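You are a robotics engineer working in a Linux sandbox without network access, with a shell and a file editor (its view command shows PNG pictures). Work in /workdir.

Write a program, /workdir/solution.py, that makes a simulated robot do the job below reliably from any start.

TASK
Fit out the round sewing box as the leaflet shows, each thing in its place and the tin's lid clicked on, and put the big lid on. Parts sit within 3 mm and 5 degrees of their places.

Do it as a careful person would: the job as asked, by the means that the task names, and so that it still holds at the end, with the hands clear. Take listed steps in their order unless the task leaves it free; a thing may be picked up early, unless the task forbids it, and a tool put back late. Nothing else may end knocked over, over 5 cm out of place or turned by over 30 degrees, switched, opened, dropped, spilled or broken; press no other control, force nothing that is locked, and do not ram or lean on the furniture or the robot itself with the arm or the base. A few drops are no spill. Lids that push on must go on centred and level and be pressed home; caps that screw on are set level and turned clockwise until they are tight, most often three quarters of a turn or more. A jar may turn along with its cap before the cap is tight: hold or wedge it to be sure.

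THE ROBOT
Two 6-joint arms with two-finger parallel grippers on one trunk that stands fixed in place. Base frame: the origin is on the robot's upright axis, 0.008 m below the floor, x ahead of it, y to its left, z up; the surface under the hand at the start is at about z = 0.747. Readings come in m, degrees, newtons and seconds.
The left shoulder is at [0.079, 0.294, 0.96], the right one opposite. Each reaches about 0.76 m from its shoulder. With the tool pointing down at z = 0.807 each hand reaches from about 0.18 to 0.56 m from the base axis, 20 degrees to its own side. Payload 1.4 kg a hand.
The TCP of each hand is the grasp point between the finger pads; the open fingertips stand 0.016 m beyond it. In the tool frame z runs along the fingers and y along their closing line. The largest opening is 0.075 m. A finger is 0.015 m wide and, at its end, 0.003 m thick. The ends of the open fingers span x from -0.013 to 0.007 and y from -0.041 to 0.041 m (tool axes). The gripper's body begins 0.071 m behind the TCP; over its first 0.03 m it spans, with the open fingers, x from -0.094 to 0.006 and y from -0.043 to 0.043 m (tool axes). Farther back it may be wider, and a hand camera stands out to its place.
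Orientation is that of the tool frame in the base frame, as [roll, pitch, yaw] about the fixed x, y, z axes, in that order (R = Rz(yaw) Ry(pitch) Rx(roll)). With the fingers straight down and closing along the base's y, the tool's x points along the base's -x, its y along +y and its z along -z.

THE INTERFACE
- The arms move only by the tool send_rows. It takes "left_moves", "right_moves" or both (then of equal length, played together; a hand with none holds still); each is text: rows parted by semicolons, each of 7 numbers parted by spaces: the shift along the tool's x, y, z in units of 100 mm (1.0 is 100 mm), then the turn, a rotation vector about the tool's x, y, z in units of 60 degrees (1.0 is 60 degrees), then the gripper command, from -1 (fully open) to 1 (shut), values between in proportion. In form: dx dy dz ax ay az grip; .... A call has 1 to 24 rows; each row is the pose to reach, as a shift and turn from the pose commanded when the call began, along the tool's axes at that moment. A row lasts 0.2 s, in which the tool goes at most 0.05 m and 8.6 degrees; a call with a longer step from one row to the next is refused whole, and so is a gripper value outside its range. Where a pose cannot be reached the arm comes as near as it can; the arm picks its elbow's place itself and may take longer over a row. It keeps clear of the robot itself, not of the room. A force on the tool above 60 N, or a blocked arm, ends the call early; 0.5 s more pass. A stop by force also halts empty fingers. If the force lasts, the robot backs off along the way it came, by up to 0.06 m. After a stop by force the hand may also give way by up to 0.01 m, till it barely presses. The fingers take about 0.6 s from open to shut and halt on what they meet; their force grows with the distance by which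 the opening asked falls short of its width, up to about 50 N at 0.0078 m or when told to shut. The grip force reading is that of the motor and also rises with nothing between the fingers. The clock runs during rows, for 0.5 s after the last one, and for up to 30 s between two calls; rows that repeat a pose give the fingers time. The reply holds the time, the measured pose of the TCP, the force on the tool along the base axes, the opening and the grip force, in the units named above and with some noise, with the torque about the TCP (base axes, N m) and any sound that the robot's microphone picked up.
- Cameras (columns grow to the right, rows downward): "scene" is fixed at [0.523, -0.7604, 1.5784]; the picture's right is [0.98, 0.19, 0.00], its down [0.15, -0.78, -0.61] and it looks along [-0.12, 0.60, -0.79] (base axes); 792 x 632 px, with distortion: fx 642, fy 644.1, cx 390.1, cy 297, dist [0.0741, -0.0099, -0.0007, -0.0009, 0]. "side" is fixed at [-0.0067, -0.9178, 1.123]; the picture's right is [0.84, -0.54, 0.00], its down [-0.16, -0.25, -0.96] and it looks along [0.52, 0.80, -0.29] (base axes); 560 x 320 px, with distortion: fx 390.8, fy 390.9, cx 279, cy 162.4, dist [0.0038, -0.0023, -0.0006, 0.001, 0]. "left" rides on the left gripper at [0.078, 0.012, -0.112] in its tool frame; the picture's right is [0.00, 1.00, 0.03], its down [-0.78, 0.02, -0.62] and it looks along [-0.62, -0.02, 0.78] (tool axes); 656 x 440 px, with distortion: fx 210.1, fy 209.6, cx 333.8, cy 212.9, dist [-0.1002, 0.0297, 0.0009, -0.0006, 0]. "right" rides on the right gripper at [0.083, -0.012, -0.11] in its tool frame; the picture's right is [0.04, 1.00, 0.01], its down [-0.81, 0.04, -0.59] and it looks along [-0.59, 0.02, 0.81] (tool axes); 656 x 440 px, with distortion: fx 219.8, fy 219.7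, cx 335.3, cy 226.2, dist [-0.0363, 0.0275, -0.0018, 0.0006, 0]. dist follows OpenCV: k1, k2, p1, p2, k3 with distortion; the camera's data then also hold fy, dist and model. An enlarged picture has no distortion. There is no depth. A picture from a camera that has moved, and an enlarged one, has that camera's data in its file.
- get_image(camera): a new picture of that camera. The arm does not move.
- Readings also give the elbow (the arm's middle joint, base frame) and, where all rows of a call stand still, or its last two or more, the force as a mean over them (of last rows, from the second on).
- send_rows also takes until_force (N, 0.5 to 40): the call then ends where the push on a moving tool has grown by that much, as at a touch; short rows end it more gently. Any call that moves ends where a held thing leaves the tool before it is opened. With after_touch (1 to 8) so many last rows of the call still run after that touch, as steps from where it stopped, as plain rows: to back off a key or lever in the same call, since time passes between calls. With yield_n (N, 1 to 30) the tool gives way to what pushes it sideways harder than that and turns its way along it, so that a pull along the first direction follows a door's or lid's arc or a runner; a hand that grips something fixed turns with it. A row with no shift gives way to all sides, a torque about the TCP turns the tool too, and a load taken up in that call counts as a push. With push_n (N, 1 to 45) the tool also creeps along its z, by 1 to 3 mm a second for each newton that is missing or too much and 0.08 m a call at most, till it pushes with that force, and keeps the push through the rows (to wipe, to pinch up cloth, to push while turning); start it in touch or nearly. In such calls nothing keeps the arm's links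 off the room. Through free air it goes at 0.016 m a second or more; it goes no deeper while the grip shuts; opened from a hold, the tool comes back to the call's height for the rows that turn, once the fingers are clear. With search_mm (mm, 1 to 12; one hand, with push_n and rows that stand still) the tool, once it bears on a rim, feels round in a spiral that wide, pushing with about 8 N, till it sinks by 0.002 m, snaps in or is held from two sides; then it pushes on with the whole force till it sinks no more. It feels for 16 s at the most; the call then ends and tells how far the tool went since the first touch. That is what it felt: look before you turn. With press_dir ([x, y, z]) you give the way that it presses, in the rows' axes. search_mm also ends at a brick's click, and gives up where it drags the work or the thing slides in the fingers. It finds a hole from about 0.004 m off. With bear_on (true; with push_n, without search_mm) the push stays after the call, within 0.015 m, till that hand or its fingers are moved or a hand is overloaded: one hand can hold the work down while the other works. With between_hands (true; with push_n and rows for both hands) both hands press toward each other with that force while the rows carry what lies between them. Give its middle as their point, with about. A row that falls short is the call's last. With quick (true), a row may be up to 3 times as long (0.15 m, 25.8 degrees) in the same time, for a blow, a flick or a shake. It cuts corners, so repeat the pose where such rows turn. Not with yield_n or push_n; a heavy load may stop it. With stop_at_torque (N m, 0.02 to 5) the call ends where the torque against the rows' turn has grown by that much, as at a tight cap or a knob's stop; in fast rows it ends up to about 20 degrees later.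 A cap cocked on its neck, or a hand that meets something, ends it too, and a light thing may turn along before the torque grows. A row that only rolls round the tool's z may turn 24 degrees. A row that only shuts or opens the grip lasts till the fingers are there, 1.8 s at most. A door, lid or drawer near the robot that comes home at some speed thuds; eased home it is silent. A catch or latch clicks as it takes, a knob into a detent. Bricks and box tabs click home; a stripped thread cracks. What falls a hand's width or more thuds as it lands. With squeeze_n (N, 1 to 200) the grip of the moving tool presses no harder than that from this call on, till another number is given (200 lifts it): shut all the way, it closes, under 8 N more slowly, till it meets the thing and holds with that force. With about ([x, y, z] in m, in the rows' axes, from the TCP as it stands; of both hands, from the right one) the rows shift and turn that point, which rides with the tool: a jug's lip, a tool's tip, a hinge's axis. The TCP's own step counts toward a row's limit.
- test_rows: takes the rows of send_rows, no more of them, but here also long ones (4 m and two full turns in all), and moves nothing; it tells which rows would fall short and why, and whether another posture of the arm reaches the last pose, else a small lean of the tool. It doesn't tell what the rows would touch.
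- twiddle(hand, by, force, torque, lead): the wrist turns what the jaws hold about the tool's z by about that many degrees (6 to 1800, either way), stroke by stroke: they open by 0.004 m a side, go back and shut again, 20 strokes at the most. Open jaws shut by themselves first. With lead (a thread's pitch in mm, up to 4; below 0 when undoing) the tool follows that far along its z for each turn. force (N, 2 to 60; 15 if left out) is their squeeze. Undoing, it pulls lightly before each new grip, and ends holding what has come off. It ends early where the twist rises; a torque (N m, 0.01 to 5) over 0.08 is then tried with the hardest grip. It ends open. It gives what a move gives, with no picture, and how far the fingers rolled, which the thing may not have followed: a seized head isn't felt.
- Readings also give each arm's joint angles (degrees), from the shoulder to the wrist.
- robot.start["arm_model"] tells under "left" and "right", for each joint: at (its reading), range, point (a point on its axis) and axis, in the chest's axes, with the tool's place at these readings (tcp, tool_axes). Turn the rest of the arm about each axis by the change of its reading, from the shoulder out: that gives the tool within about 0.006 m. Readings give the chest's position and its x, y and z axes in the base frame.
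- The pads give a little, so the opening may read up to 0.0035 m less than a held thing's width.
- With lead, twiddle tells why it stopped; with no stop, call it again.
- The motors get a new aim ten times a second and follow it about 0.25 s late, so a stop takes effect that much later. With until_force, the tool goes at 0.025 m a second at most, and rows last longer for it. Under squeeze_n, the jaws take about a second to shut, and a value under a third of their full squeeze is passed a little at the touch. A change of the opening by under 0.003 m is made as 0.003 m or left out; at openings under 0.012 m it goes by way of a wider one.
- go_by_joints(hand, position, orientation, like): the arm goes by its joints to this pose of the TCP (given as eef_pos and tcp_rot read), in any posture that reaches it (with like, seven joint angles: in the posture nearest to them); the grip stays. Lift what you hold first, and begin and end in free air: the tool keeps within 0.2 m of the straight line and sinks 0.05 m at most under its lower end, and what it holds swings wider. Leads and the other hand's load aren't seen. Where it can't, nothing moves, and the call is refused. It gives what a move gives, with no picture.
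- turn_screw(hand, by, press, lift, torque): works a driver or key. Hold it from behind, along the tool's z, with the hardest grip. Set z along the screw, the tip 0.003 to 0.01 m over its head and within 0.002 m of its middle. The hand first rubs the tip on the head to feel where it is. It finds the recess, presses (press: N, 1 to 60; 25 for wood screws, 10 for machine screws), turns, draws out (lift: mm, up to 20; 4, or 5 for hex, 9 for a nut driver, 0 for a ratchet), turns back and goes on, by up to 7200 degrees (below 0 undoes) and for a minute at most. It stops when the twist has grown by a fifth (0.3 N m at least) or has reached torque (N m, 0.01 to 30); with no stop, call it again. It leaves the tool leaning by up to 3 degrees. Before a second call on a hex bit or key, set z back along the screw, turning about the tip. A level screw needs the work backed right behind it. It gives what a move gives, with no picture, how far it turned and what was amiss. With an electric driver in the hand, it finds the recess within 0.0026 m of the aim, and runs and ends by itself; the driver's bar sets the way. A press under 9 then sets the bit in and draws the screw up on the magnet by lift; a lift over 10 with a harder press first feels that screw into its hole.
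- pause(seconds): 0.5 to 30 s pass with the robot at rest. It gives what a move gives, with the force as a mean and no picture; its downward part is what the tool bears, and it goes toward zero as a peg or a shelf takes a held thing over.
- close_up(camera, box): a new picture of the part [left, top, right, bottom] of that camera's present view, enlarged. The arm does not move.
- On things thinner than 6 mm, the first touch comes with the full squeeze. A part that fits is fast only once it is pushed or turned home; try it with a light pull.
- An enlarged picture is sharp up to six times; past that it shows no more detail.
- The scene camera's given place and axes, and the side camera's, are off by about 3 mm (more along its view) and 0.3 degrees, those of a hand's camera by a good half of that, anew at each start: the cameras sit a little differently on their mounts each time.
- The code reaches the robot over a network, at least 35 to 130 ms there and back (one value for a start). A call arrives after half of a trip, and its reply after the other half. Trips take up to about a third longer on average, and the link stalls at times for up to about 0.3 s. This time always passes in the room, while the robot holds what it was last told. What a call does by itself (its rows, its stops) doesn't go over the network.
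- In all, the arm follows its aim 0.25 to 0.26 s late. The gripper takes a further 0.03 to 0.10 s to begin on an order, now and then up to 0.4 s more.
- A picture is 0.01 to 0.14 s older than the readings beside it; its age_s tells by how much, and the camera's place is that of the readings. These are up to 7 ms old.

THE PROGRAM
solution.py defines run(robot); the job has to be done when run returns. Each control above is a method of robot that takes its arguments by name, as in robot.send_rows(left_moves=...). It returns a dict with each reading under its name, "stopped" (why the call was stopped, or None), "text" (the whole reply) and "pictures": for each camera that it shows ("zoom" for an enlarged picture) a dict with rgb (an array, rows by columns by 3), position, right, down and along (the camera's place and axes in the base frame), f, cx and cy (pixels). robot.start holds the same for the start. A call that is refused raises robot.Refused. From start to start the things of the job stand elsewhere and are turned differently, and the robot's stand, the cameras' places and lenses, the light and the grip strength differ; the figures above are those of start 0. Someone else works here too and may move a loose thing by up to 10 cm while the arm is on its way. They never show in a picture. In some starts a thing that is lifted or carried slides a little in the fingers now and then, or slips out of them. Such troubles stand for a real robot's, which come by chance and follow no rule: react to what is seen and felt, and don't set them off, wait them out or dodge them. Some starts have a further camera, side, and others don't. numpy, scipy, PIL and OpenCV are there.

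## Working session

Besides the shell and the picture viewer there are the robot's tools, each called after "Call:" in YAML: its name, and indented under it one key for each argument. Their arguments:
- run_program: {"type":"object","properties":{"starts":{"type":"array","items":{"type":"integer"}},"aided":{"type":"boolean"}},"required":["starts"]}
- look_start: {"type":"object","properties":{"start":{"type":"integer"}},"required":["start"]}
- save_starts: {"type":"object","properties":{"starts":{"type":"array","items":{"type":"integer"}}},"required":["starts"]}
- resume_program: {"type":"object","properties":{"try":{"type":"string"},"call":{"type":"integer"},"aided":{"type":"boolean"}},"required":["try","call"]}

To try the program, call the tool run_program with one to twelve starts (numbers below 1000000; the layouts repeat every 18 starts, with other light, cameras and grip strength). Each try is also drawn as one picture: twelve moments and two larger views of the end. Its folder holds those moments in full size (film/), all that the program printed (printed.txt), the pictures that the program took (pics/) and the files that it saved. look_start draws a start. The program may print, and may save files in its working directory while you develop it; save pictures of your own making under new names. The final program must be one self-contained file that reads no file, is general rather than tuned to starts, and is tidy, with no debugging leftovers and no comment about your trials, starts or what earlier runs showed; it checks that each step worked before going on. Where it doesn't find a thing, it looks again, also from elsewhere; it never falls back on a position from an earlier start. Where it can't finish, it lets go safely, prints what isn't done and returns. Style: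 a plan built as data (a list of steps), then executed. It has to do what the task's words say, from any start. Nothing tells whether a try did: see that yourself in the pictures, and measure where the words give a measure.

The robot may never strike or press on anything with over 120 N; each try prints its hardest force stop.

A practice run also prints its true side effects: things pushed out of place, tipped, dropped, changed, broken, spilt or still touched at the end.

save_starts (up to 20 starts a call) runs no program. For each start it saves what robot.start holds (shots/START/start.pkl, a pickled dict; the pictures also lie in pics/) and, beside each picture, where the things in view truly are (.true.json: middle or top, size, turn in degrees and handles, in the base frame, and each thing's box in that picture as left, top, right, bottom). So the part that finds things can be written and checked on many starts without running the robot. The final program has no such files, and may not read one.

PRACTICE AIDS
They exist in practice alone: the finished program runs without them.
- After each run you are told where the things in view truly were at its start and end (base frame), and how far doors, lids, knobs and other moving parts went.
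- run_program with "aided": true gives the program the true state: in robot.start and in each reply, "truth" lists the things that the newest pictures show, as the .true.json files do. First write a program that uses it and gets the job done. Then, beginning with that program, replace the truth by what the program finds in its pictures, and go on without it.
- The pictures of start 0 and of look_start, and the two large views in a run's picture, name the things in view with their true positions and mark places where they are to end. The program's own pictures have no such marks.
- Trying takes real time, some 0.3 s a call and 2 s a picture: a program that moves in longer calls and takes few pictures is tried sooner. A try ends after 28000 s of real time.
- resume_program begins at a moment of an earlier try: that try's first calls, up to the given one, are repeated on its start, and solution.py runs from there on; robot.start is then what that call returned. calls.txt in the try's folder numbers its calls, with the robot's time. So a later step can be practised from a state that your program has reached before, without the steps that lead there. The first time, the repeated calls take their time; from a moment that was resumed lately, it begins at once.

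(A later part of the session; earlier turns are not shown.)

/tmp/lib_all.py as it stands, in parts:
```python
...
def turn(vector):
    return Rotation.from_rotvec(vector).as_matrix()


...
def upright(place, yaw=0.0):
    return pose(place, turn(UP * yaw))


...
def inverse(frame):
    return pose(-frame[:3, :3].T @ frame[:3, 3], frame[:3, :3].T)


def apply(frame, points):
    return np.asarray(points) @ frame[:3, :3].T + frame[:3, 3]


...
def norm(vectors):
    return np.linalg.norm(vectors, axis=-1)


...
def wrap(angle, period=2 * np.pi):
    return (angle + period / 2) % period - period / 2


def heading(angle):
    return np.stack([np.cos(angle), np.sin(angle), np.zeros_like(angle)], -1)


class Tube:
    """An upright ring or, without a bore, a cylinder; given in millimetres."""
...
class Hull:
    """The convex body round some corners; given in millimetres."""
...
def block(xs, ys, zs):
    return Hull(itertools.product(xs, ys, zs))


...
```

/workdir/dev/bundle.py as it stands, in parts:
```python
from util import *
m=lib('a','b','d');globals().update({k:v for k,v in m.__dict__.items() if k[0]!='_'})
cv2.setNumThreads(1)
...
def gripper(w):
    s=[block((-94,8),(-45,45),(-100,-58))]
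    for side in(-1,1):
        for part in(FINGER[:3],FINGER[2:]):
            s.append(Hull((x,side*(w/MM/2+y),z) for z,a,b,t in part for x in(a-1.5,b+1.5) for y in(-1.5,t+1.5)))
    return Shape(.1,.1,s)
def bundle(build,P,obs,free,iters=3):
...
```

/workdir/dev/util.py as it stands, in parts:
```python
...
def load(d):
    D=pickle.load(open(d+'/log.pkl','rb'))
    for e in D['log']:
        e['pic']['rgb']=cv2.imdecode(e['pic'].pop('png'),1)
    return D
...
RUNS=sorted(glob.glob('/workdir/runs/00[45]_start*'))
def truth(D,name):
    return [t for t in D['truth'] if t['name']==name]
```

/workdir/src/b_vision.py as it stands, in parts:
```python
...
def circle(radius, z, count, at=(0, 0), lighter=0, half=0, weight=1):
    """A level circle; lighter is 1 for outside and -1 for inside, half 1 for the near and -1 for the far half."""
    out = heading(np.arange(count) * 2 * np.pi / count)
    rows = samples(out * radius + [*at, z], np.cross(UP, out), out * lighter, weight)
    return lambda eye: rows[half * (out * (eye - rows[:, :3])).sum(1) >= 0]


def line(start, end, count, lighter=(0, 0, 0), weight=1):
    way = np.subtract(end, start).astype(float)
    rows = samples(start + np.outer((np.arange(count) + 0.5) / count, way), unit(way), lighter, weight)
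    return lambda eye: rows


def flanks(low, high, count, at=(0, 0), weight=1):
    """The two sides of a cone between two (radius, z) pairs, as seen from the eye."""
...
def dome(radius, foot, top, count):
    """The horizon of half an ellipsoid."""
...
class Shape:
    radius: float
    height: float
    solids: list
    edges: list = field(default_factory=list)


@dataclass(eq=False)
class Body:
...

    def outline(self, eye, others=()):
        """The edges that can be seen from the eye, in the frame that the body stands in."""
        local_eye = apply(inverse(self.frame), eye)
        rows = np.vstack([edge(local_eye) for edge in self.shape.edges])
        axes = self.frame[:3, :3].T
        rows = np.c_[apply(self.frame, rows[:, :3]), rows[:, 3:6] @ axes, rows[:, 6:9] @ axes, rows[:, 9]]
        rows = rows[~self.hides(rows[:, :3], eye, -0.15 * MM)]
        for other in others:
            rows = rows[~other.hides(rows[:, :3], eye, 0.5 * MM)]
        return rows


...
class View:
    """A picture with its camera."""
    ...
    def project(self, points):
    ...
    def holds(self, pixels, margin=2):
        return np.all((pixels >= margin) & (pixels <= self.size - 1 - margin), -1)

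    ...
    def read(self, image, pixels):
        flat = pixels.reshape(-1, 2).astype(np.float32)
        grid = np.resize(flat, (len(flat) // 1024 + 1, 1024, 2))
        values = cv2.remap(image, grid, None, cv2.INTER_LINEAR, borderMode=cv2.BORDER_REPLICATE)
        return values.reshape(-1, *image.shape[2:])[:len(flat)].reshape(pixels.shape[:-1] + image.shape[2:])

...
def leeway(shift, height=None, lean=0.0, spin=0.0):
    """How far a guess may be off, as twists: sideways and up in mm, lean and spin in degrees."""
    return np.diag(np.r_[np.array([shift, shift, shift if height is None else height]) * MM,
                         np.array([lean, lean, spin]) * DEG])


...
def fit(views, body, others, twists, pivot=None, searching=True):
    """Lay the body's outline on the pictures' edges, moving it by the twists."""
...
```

View /workdir/v/a.png

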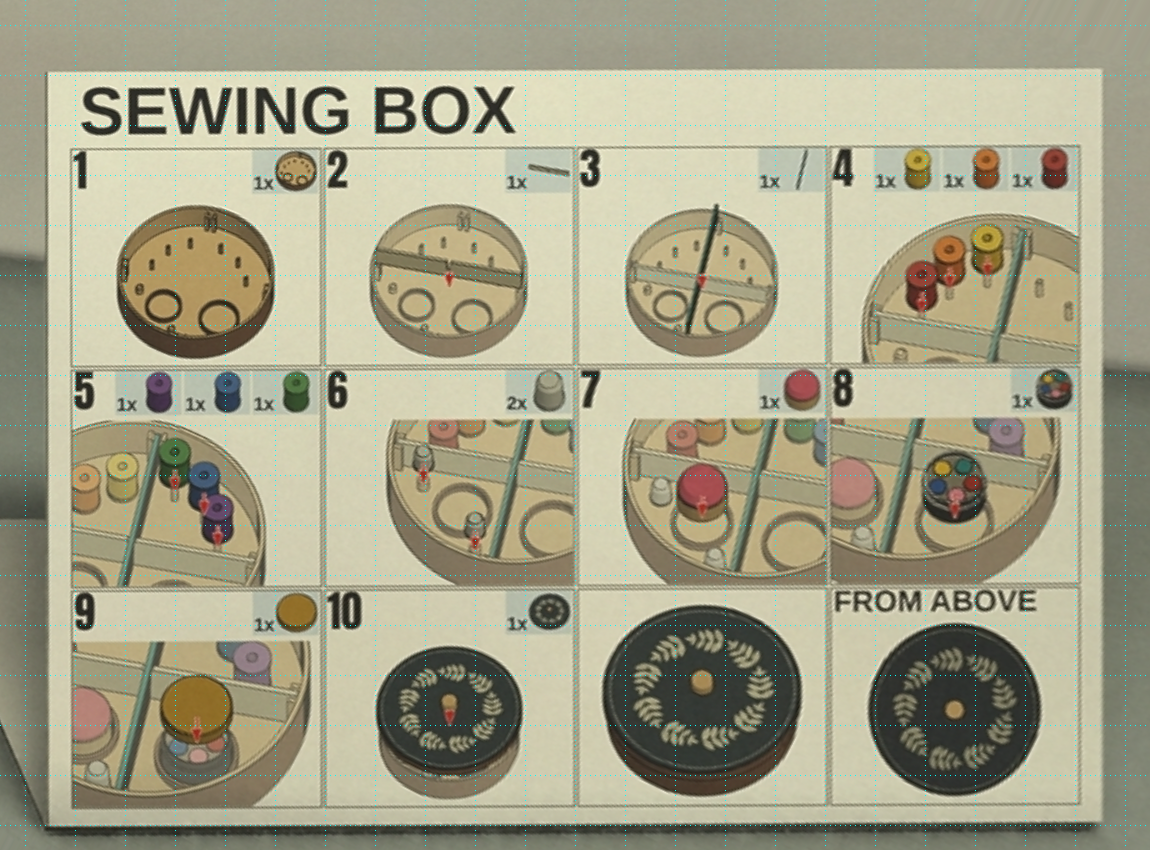

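```bash
cd /workdir; python3 - <<'EOF'
s=open('src/b_vision.py').read()
s=s.replace('''    edges: list = field(default_factory=list)
''','''    edges: list = field(default_factory=list)
    patches: list = field(default_factory=list)
''')
s=s.replace('''    def outline(self, eye, others=()):
        """The edges that can be seen from the eye, in the frame that the body stands in."""
        local_eye = apply(inverse(self.frame), eye)
        rows = np.vstack([edge(local_eye) for edge in self.shape.edges])''','''    def outline(self, eye, others=(), curves=None):
        """The edges (or other curves) that can be seen from the eye, in the frame that the body stands in."""
        local_eye = apply(inverse(self.frame), eye)
        rows = np.vstack([curve(local_eye) for curve in curves or self.shape.edges])''')
open('src/b_vision.py','w').write(s)
EOF
cat > src/c_shapes.py <<'EOF'


# ---------------------------------------------------------------- the kit (millimetres)
# The box's frame has its origin under its middle, x toward the pegs and y to the left.

FLOOR, RIM = 6, 52
PEGS = [71 * heading(angle * DEG)[:2] for angle in (72, 45, 18, -18, -45, -72)]
STUBS = [79 * heading(angle * DEG)[:2] for angle in (104, 166)]
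CUSHION_RING = 54 * heading(135 * DEG)[:2]
TIN_RING = 60 * heading(225 * DEG)[:2]
BOARD = np.array([[-135, -430], [185, 430]]) * MM
BOARD_THICKNESS = 12 * MM


def box_shape():
    solids = [Tube(109.5, 0, RIM, 106), Tube(109.5, 0, FLOOR)]
    edges = [circle(109.5, RIM, 100, lighter=-1), circle(106, RIM, 100, lighter=1), circle(109.5, 0, 50),
             flanks((109.5, 0), (109.5, RIM), 5), circle(106, FLOOR, 70, lighter=-1)]
    for at, inner in ((CUSHION_RING, 21.8), (TIN_RING, 24.8)):
        solids.append(Tube(inner + 3.8, FLOOR, 11.9, inner, at))
        edges += [circle(inner + 3.8, FLOOR, 36, at, 1, 1), circle(inner + 3.8, 12.7, 36, at, 1, -1),
                  circle(inner, FLOOR, 36, at, -1, -1), circle(inner, 11.8, 36, at, -1, 1)]
    for at, radius, top in [(at, 2.75, 25) for at in PEGS] + [(at, 5.2, 17) for at in STUBS]:
        solids.append(Tube(radius, FLOOR, top, 0, at))
        edges += [flanks((radius, FLOOR), (radius, top), 4, at), circle(radius, FLOOR, 8, at, 1, 1),
                  circle(radius, top, 8, at, -1, 1)]
    for quarter, side in itertools.product(range(4), (1, -1)):
        axes = turn(UP * quarter * np.pi / 2) * [1, side, 1]
        solids.append(Hull(axes @ corner for corner in itertools.product((98, 106), (2.3, 7.45), (FLOOR, 40))))
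        edges += [line(axes @ (98, y, FLOOR), axes @ (98, y, 38), 4) for y in (2.3, 7.45)]
        edges.append(line(axes @ (98, 7.45, 42), axes @ (105, 7.45, 42), 2))
    return Shape(110 * MM, RIM * MM, solids, edges)


def divider_shape(notch_foot, notch_top):
    web = (0, notch_foot) if notch_foot else (notch_top, 36)
    solids = [block(xs, (-2, 2), (0, 36)) for xs in ((-105, -2.4), (2.4, 105))] + [block((-3, 3), (-2, 2), web)]
    edges, patches = [], []
    for end, side in itertools.product((1, -1), repeat=2):
        edges += [line((6 * end, 2 * side, 36), (104 * end, 2 * side, 36), 16),
                  line((6 * end, 2 * side, 0), (102 * end, 2 * side, 0), 12),
                  line((105 * end, 2 * side, 3), (105 * end, 2 * side, 35), 8),
                  line((2.4 * end, 2 * side, notch_foot + 3), (2.4 * end, 2 * side, notch_top - 3), 3),
                  line((105 * end, 0, 36), (105 * end, 1.5 * side, 36), 2)]
        patches += [line((8 * end, y * side, z), (100 * end, y * side, z), 5) for y, z in ((2, 27), (2, 17), (0.5, 36))]
    return Shape(105 * MM, 36 * MM, solids, edges, patches)


BOX = box_shape()
CREAM_DIVIDER = divider_shape(18, 36)
TEAL_DIVIDER = divider_shape(0, 18)
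REEL = Shape(13 * MM, 36 * MM, [Tube(13, 0, 3), Tube(13, 33, 36), Tube(12.2, 0, 36)],
             [circle(13, 36, 48), circle(3.5, 36, 16, lighter=1), circle(13, 33.2, 20),
              circle(13, 0, 48), circle(3.5, 0, 16, lighter=1), flanks((12.2, 4), (12.2, 32), 10)],
             [circle(8.5, 36, 16), circle(8.5, 0, 16), circle(12.2, 24, 12)])
THIMBLE = Shape(9 * MM, 22 * MM, [Tube(9, 0, 2), Tube(7.6, 0, 17), Tube(5.8, 0, 21.6)],
                [circle(9.2, 2.2, 30, lighter=-1), circle(8.55, 2.7, 20, lighter=1), circle(9, 0, 12),
                 flanks((8.5, 3), (7.8, 17.5), 8), circle(5.95, 21.6, 30)],
                [circle(3, 21.6, 12)])
CUSHION = Shape(21 * MM, 36 * MM, [Tube(21, 0, 19.7), Tube(18.5, 0, 25), Tube(15.5, 0, 30), Tube(10, 0, 34.5)],
                [circle(21, 0, 40), flanks((21, 0), (21, 19.7), 6), circle(21.1, 19.7, 48), circle(20.05, 20, 48),
                 dome(20.3, 20, 36.6, 50)],
                [circle(16, 30, 14), circle(6, 35, 6)])
TIN = Shape(24 * MM, 28 * MM, [Tube(24, 0, 19.7), Tube(22.25, 0, 27.8, 21.4), Tube(22, 0, 21.5)],
            [circle(24, 0, 48, lighter=1), flanks((24, 0), (24, 19.7), 8), circle(24, 19.7, 30),
             circle(22.25, 27.8, 48), circle(21.4, 21.6, 40, lighter=-1)],
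            [circle(24, 6, 20), circle(24, 15, 20)])
TIN_LID = Shape(24.5 * MM, 11.2 * MM, [Tube(24.45, 0, 10), Tube(23.5, 0, 11.15)],
                [circle(24.45, 0, 48), flanks((24.45, 0), (24.45, 10), 3), circle(24.45, 10, 48),
                 circle(23.5, 11.15, 60)],
                [circle(15, 11.15, 12), circle(24.45, 5, 24)])
BIG_LID = Shape(114 * MM, 40 * MM, [Tube(113.5, 0, 16), Tube(9, 0, 24), Tube(12.8, 23.7, 38.2)],
                [circle(113.5, 0, 60), circle(113.5, 16, 100), circle(108.1, 16, 60, lighter=-1),
                 circle(106.85, 16, 60, lighter=1), flanks((13, 24), (13, 35), 5),
                 circle(12.8, 38.2, 20, lighter=-1, half=-1), circle(13, 23.7, 20, half=1)],
                [circle(97, 16, 24), circle(35, 16, 12)])

LEAFLET_LEAN = turn([0, -60 * DEG, 0])
LEAFLET = Shape(260 * MM, 0.0, [block((0, 301), (-210, 210), (-3, 0))],
                [line((u, -210, 0), (u, 210, 0), 24) for u in (0, 301)]
                + [line((0, v, 0), (301, v, 0), 18) for v in (-210.5, 210.5)]
                + [circle(radius, 0, 32, at, lighter=1) for radius, at in
                   ((34.4, (46, -152)), (39, (50.4, -50.8)), (30.8, (217.6, 152)), (30.8, (217.6, 50.8)))])
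LEAFLET_REELS = [(220, -138.4), (230.4, -149.6), (235.2, -164.8), (149.6, 160), (140, 148.4), (127.6, 143.2)]
LEAFLET_PAPER = [(245, -112), (150, 120), (110, 112)]

# A finger's sections from its tip up: z, from x, to x, thickness.
FINGER = [(16.5, -4, 5, 2.5), (12, -9, 7, 3), (-1, -18, 7, 5.2), (-11, -25, 7, 6.7),
          (-30, -46, 7, 14.5), (-42, -70, 7, 22), (-47, -94, 8, 27), (-60, -94, 8, 27)]


def gripper_shape(width):
    solids = [block((-94, 8), (-45, 45), (-100, -58))]
    for side, part in itertools.product((1, -1), (FINGER[:4], FINGER[3:6], FINGER[5:])):
        solids.append(Hull((x, side * (width / MM / 2 + y), z) for z, back, front, thickness in part
                           for x in (back, front) for y in (0, thickness)))
    return Shape(0.12, 0.0, solids)


def finger_edges(width):
    lines = [((7, 2.8, 13), (7, 5.2, -1), 10, (0, 1, 0)), ((7, 6.3, -10), (7, 14.3, -30), 10, (0, 1, 0)),
             ((-8.9, 0, 10), (-30.1, 0, -20), 16, (0, -1, 0)), ((5, 0.4, 16.6), (5, 1.6, 16.6), 3, (0, 0, 1))]
    apart = np.array([0, width / MM / 2, 0])
    return Shape(0.12, 0.0, [block((-94, 8), (-45, 45), (-100, -58))],
                 [line((start + apart) * mirror, (end + apart) * mirror, count, mirror * lighter)
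                  for start, end, count, lighter in lines for mirror in np.array([[1, 1, 1], [1, -1, 1]])])
EOF
cd dev; sed -i "s/lib('a','b','d')/lib('a','b','c','d')/; s/^FINGER=/FING=/; s/FINGER\[:3\],FINGER\[2:\]/FING[:3],FING[2:]/" bundle.py; cat > g10.py <<'EOF'
from bundle import *
import collections,json
SH={'cream divider':CREAM_DIVIDER,'teal divider':TEAL_DIVIDER,'thimble':THIMBLE,'pincushion':CUSHION,'button tin':TIN,'button tin lid':TIN_LID,'sewing box lid':BIG_LID}
def tf(t): return upright([*t['centre'][:2],t['foot_top_z'][0]],(t['yaw']+90*t['name'].startswith('round'))*DEG)
def grey(rgb):
    x=np.log(rgb[::4,::4].reshape(-1,3)+6.0);x=x[(x.min(1)>3.6)&(x.max(1)<5.5)];c=x-x.mean(1,keepdims=True);g=np.zeros(3)
    for _ in range(5): g=np.median(c[norm(c-g)<np.percentile(norm(c-g),50)],0)
    return g
if __name__=='__main__':
  C=collections.defaultdict(list);OB=collections.defaultdict(list)
  for d in RUNS:
    D=load(d);L=D['log'];T=tf(truth(D,'round sewing box')[0]);v=View(L[1]['pic']);f=fit([v],Body(BOX,T),[],leeway(8,8,.3,1));corr=T@inverse(f.frame)
    g={k:grey(p['rgb']) for k,p in D['start']['pictures'].items()}
    bodies={id(t):Body(SH.get(t['name'],REEL),tf(t)) for t in D['truth'] if t['name'] in SH or 'reel' in t['name']}
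    tiles=[View(e['pic'],corr) for e in L if e['tag']=='tile']
    for t in D['truth']:
        if id(t) not in bodies: continue
        b=bodies[id(t)];v=min(tiles,key=lambda v:norm(v.project(b.frame[:3,3])-v.size/2));oth=[o for o in bodies.values() if o is not b]+[Body(BOX,T)]
        tw=leeway(2,.5,.1,.7*('div' in t['name']));f=fit([v],b,oth,tw);rows=Body(b.shape,f.frame).outline(v.eye,oth,b.shape.patches)
        if len(rows)<2: continue
        x=np.log(v.read(v.rgb,v.project(rows[:,:3]))+6.0);x=np.median(x-x.mean(1,keepdims=True),0)-g['scene'];C[t['name'],'s'].append([x[0]-x[1],x[2]-x[1],f.score])
        OB[t['name']].append(dict(view=v,T=f.frame,T0=b.frame,others=oth,tw=tw))
    for v in tiles:v.maps=None
    for a in pickle.load(open('at.pkl','rb')):
        if a['d']!=d: continue
        t=a['truth'];b=Body(SH.get(t['name'],REEL),tf(t));v=View(a['pic'],a['corr']);oth=[Body(gripper_shape(.075),a['G'])]
        f=fit([v],b,oth,leeway(2,1,.3,.7*('div' in t['name'])));rows=Body(b.shape,f.frame).outline(v.eye,oth,b.shape.patches);rows=rows[v.holds(v.project(rows[:,:3]))]
        x=np.log(v.read(v.rgb,v.project(rows[:,:3]))+6.0);x=np.median(x-x.mean(1,keepdims=True),0)-g[a['h']];C[t['name'],'h'].append([x[0]-x[1],x[2]-x[1],f.score])
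  for k,v in sorted(C.items()):
    v=np.array(v);sc=np.sort(v[:,2]);v=v[v[:,2]>.5];hue=np.degrees(np.arctan2(-v[:,1]*.866,v[:,0]-v[:,1]/2));hue=hue[0]+wrap(hue-hue[0],360);sat=np.hypot(v[:,1]*.866,v[:,0]-v[:,1]/2)
    print(k,'hue',np.percentile(hue,[0,50,100]).round(),'sat',np.percentile(sat,[0,50,100]).round(2),'score',sc[[0,1,2,len(sc)//2]].round(2))
  def divider(P):
    globals().update(P)
    E=[line((-L,y,z),(L,y,z),36) for y in(-W,W) for z in(0,H)]+[line((x,y,3),(x,y,H),8) for y in(-W,W) for x in(-L,L)]+[line((x,-W,H),(x,W,H),3) for x in(-L,L)]
    return Shape(.105,.036,[block((-L,L),(-W,W),(0,H))],E)
  def lid(P):
    globals().update(P)
    return Shape(.115,.04,[Tube(R,0,H),Tube(13,22,38)],[circle(R,0,60),circle(R,H,100),circle(ro,H,60,lighter=-1),circle(ri,H,60,lighter=1)])
  for k in('cream divider','teal divider'): bundle(divider,dict(L=105,W=2,H=36),OB[k],['L','W','H'],6)
  bundle(lid,dict(R=113.5,H=16,ro=108.1,ri=106.85),OB['sewing box lid'],['R','H','ro','ri'],6)
EOF
export OMP_NUM_THREADS=1; time python3 g10.py
```

```text
('blue cotton reel', 'h') hue [-158. -150. -144.] sat [0.48 0.58 0.66] score [0.86 0.87 0.89 0.91]
('blue cotton reel', 's') hue [-153. -146. -143.] sat [0.43 0.53 0.64] score [0.9  0.91 0.91 0.92]
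('button tin', 'h') hue [32. 39. 43.] sat [0.23 0.34 0.54] score [0.84 0.85 0.86 0.86]
('button tin', 's') hue [25. 31. 39.] sat [0.24 0.32 0.49] score [0.81 0.82 0.82 0.84]
('button tin lid', 'h') hue [43. 47. 54.] sat [0.87 0.98 1.86] score [0.84 0.85 0.86 0.88]
('button tin lid', 's') hue [44. 46. 52.] sat [0.77 1.01 1.64] score [0.81 0.83 0.83 0.87]
('cream divider', 'h') hue [41. 52. 72.] sat [0.13 0.2  0.28] score [0.87 0.87 0.87 0.89]
('cream divider', 's') hue [35. 41. 51.] sat [0.14 0.17 0.23] score [0.83 0.84 0.85 0.86]
('green cotton reel', 'h') hue [ 97. 115. 126.] sat [0.31 0.41 0.58] score [0.89 0.91 0.91 0.92]
('green cotton reel', 's') hue [ 99. 112. 121.] sat [0.27 0.33 0.47] score [0.89 0.91 0.91 0.92]
('orange cotton reel', 'h') hue [26. 37. 43.] sat [0.63 1.   1.6 ] score [0.89 0.91 0.91 0.93]
('orange cotton reel', 's') hue [25. 34. 43.] sat [0.48 0.67 1.47] score [0.9  0.92 0.92 0.92]
('pincushion', 'h') hue [-28.  -5.  -0.] sat [0.38 0.47 0.55] score [0.68 0.72 0.72 0.73]
('pincushion', 's') hue [-31. -12.  -7.] sat [0.41 0.5  0.65] score [0.75 0.8  0.81 0.85]
('purple cotton reel', 'h') hue [-94. -83. -69.] sat [0.29 0.37 0.47] score [0.73 0.85 0.88 0.9 ]
('purple cotton reel', 's') hue [-91. -83. -75.] sat [0.32 0.38 0.5 ] score [0.91 0.91 0.91 0.91]
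('red cotton reel', 'h') hue [-16.   9.  14.] sat [0.54 0.75 1.08] score [0.88 0.9  0.92 0.94]
('red cotton reel', 's') hue [-12.   3.  12.] sat [0.57 0.65 1.02] score [0.88 0.92 0.93 0.93]
('sewing box lid', 'h') hue [-172. -160. -140.] sat [0.06 0.17 0.23] score [0.89 0.94 0.95 0.95]
('sewing box lid', 's') hue [-167. -155. -144.] sat [0.06 0.18 0.2 ] score [0.8  0.81 0.82 0.83]
('teal divider', 'h') hue [168. 174. 180.] sat [0.6  0.65 0.8 ] score [0.83 0.85 0.85 0.86]
('teal divider', 's') hue [169. 179. 184.] sat [0.56 0.66 0.79] score [0.87 0.87 0.89 0.9 ]
('thimble', 'h') hue [ 31.  59. 104.] sat [0.03 0.07 0.11] score [0.53 0.76 0.77 0.86]
('thimble', 's') hue [-146.   30.  207.] sat [0.   0.02 0.16] score [0.66 0.71 0.74 0.76]
('yellow cotton reel', 'h') hue [48. 53. 57.] sat [0.59 0.9  1.65] score [0.88 0.88 0.9  0.91]
('yellow cotton reel', 's') hue [46. 52. 60.] sat [0.47 0.66 1.15] score [0.85 0.89 0.89 0.92]
score [0.82 0.85 0.91] L=104.80 W=1.98 H=35.73 last step 0.00
score [0.9  0.92 0.96] L=104.89 W=1.93 H=35.54 last step 0.00
score [0.91 0.94 0.95] R=112.24 H=18.44 ro=107.11 ri=105.45 last step 0.08
real	1m9.729s
user	1m6.162s
sys	0m3.515s
```

```bash
cd /workdir && ls -la . src dev runs && cat src/a_geom.py
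```

```text
.:
total 44
drwxr-xr-x  9 agent agent 4096 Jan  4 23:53 .
drwxr-xr-x 22 root  root  4096 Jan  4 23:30 ..
drwxr-xr-x  2 agent agent 4096 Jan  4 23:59 dev
drwxr-xr-x  2 agent agent 4096 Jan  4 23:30 pics
drwxr-xr-x 16 agent agent 4096 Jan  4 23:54 runs
drwxr-xr-x 20 agent agent 4096 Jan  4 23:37 shots
-rw-r--r--  1 agent agent 2150 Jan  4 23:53 solution.py
drwxr-xr-x  2 agent agent 4096 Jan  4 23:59 src
drwxr-xr-x  3 agent agent 4096 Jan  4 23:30 start0
drwxr-xr-x  2 agent agent 4096 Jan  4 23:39 v

dev:
total 200696
drwxr-xr-x 2 agent agent      4096 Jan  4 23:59 .
drwxr-xr-x 9 agent agent      4096 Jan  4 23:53 ..
-rw-r--r-- 1 agent agent 205448720 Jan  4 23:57 at.pkl
-rw-r--r-- 1 agent agent      2595 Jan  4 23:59 bundle.py
-rw-r--r-- 1 agent agent       953 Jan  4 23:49 g1.py
-rw-r--r-- 1 agent agent      3251 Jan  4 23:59 g10.py
-rw-r--r-- 1 agent agent      2441 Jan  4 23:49 g2.py
-rw-r--r-- 1 agent agent      3357 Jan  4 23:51 g3.py
-rw-r--r-- 1 agent agent      2526 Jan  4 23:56 g4.py
-rw-r--r-- 1 agent agent       462 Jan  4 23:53 g5.py
-rw-r--r-- 1 agent agent       765 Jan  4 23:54 g6.py
-rw-r--r-- 1 agent agent      3223 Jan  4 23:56 g7.py
-rw-r--r-- 1 agent agent      4074 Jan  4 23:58 g8.py
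-rw-r--r-- 1 agent agent       875 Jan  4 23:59 g9.py
-rw-r--r-- 1 agent agent      1569 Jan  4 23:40 kin.py
-rw-r--r-- 1 agent agent      1571 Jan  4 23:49 util.py

runs:
total 64
drwxr-xr-x 16 agent agent 4096 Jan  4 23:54 .
drwxr-xr-x  9 agent agent 4096 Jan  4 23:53 ..
drwxr-xr-x  4 agent agent 4096 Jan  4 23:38 002_start4
drwxr-xr-x  4 agent agent 4096 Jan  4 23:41 003_start4
drwxr-xr-x  4 agent agent 4096 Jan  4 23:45 004_start0
drwxr-xr-x  4 agent agent 4096 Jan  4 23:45 004_start4
drwxr-xr-x  4 agent agent 4096 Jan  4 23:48 005_start1
drwxr-xr-x  4 agent agent 4096 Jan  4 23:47 005_start13
drwxr-xr-x  4 agent agent 4096 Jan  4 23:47 005_start15
drwxr-xr-x  4 agent agent 4096 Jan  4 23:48 005_start17
drwxr-xr-x  4 agent agent 4096 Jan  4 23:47 005_start2
drwxr-xr-x  4 agent agent 4096 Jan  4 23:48 005_start3
drwxr-xr-x  4 agent agent 4096 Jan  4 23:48 005_start6
drwxr-xr-x  4 agent agent 4096 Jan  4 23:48 005_start8
drwxr-xr-x  4 agent agent 4096 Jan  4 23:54 006_start2
drwxr-xr-x  4 agent agent 4096 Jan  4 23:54 006_start3

src:
total 44
drwxr-xr-x 2 agent agent  4096 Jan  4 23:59 .
drwxr-xr-x 9 agent agent  4096 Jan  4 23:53 ..
-rw-r--r-- 1 agent agent  3798 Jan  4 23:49 a_geom.py
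-rw-r--r-- 1 agent agent 13177 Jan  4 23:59 b_vision.py
-rw-r--r-- 1 agent agent  6677 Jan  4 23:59 c_shapes.py
-rw-r--r-- 1 agent agent  5176 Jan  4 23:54 d_chain.py
import itertools
from dataclasses import dataclass, field

import cv2
import numpy as np
from scipy.ndimage import gaussian_filter1d
from scipy.spatial import ConvexHull
from scipy.spatial.transform import Rotation

MM = 1e-3
DEG = np.pi / 180
UP = np.array([0.0, 0.0, 1.0])


# ---------------------------------------------------------------- geometry

def turn(vector):
    return Rotation.from_rotvec(vector).as_matrix()


def turn_of(matrix):
    return Rotation.from_matrix(matrix).as_rotvec()


def pose(place=(0, 0, 0), axes=np.eye(3)):
    frame = np.eye(4)
    frame[:3, :3], frame[:3, 3] = axes, place
    return frame


def upright(place, yaw=0.0):
    return pose(place, turn(UP * yaw))


def yaw_of(frame):
    return np.arctan2(frame[1, 0], frame[0, 0])


def tilt_of(frame):
    return np.arccos(np.clip(frame[2, 2], -1, 1))


def inverse(frame):
    return pose(-frame[:3, :3].T @ frame[:3, 3], frame[:3, :3].T)


def apply(frame, points):
    return np.asarray(points) @ frame[:3, :3].T + frame[:3, 3]


def shifted(frame, shift):
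    return pose(shift) @ frame


def twisted(frame, twist, pivot=None):
    """The frame, turned by twist[3:] about the pivot and shifted by twist[:3]."""
    pivot = frame[:3, 3] if pivot is None else pivot
    axes = turn(twist[3:])
    return pose(pivot - axes @ pivot + twist[:3], axes) @ frame


def twist_between(start, end):
    return np.r_[end[:3, 3] - start[:3, 3], turn_of(end[:3, :3] @ start[:3, :3].T)]


def norm(vectors):
    return np.linalg.norm(vectors, axis=-1)


def unit(vectors):
    return vectors / np.maximum(norm(vectors), 1e-12)[..., None]


def wrap(angle, period=2 * np.pi):
    return (angle + period / 2) % period - period / 2


def heading(angle):
    return np.stack([np.cos(angle), np.sin(angle), np.zeros_like(angle)], -1)


class Tube:
    """An upright ring or, without a bore, a cylinder; given in millimetres."""

    def __init__(self, radius, foot, top, bore=0.0, at=(0, 0)):
        self.radius, self.foot, self.top, self.bore = (v * MM for v in (radius, foot, top, bore))
        self.at = np.array(at) * MM

    def distance(self, points):
        out = norm(points[..., :2] - self.at)
        across = np.maximum(out - self.radius, self.bore - out if self.bore else -1)
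        along = np.maximum(points[..., 2] - self.top, self.foot - points[..., 2])
        return np.where((across > 0) & (along > 0), np.hypot(across, along), np.maximum(across, along))

    def hides(self, points, eye, margin):
        ray = eye - points
        ends = np.array([self.foot - margin, self.top + margin]) - points[:, 2:]
        ends = np.sort(ends / np.where(ray[:, 2:] == 0, 1e-9, ray[:, 2:]), 1).clip(0, 1)
        start, way = points[:, :2] - self.at, ray[:, :2]
        nearest = np.clip(-(start * way).sum(1) / ((way * way).sum(1) + 1e-12), *ends.T)
        out = norm(start[:, None] + np.c_[nearest, ends][..., None] * way[:, None])
        return (ends[:, 1] > ends[:, 0]) & (out[:, 0] < self.radius + margin) & (out.max(1) > self.bore - margin)


class Hull:
    """The convex body round some corners; given in millimetres."""

    def __init__(self, corners):
        planes = ConvexHull(np.array(list(corners), float) * MM).equations
        self.planes = np.unique(planes.round(7), axis=0)

    def distance(self, points):
        return (points @ self.planes[:, :3].T + self.planes[:, 3]).max(-1)

    def hides(self, points, eye, margin):
        gap = points @ self.planes[:, :3].T + self.planes[:, 3] - margin
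        rate = (eye - points) @ self.planes[:, :3].T
        cross = -gap / np.where(rate == 0, 1e-12, rate)
        return np.where(rate < 0, cross, 0).max(1).clip(0) < np.where(rate >= 0, cross, 1).min(1).clip(None, 1)


def block(xs, ys, zs):
    return Hull(itertools.product(xs, ys, zs))
```

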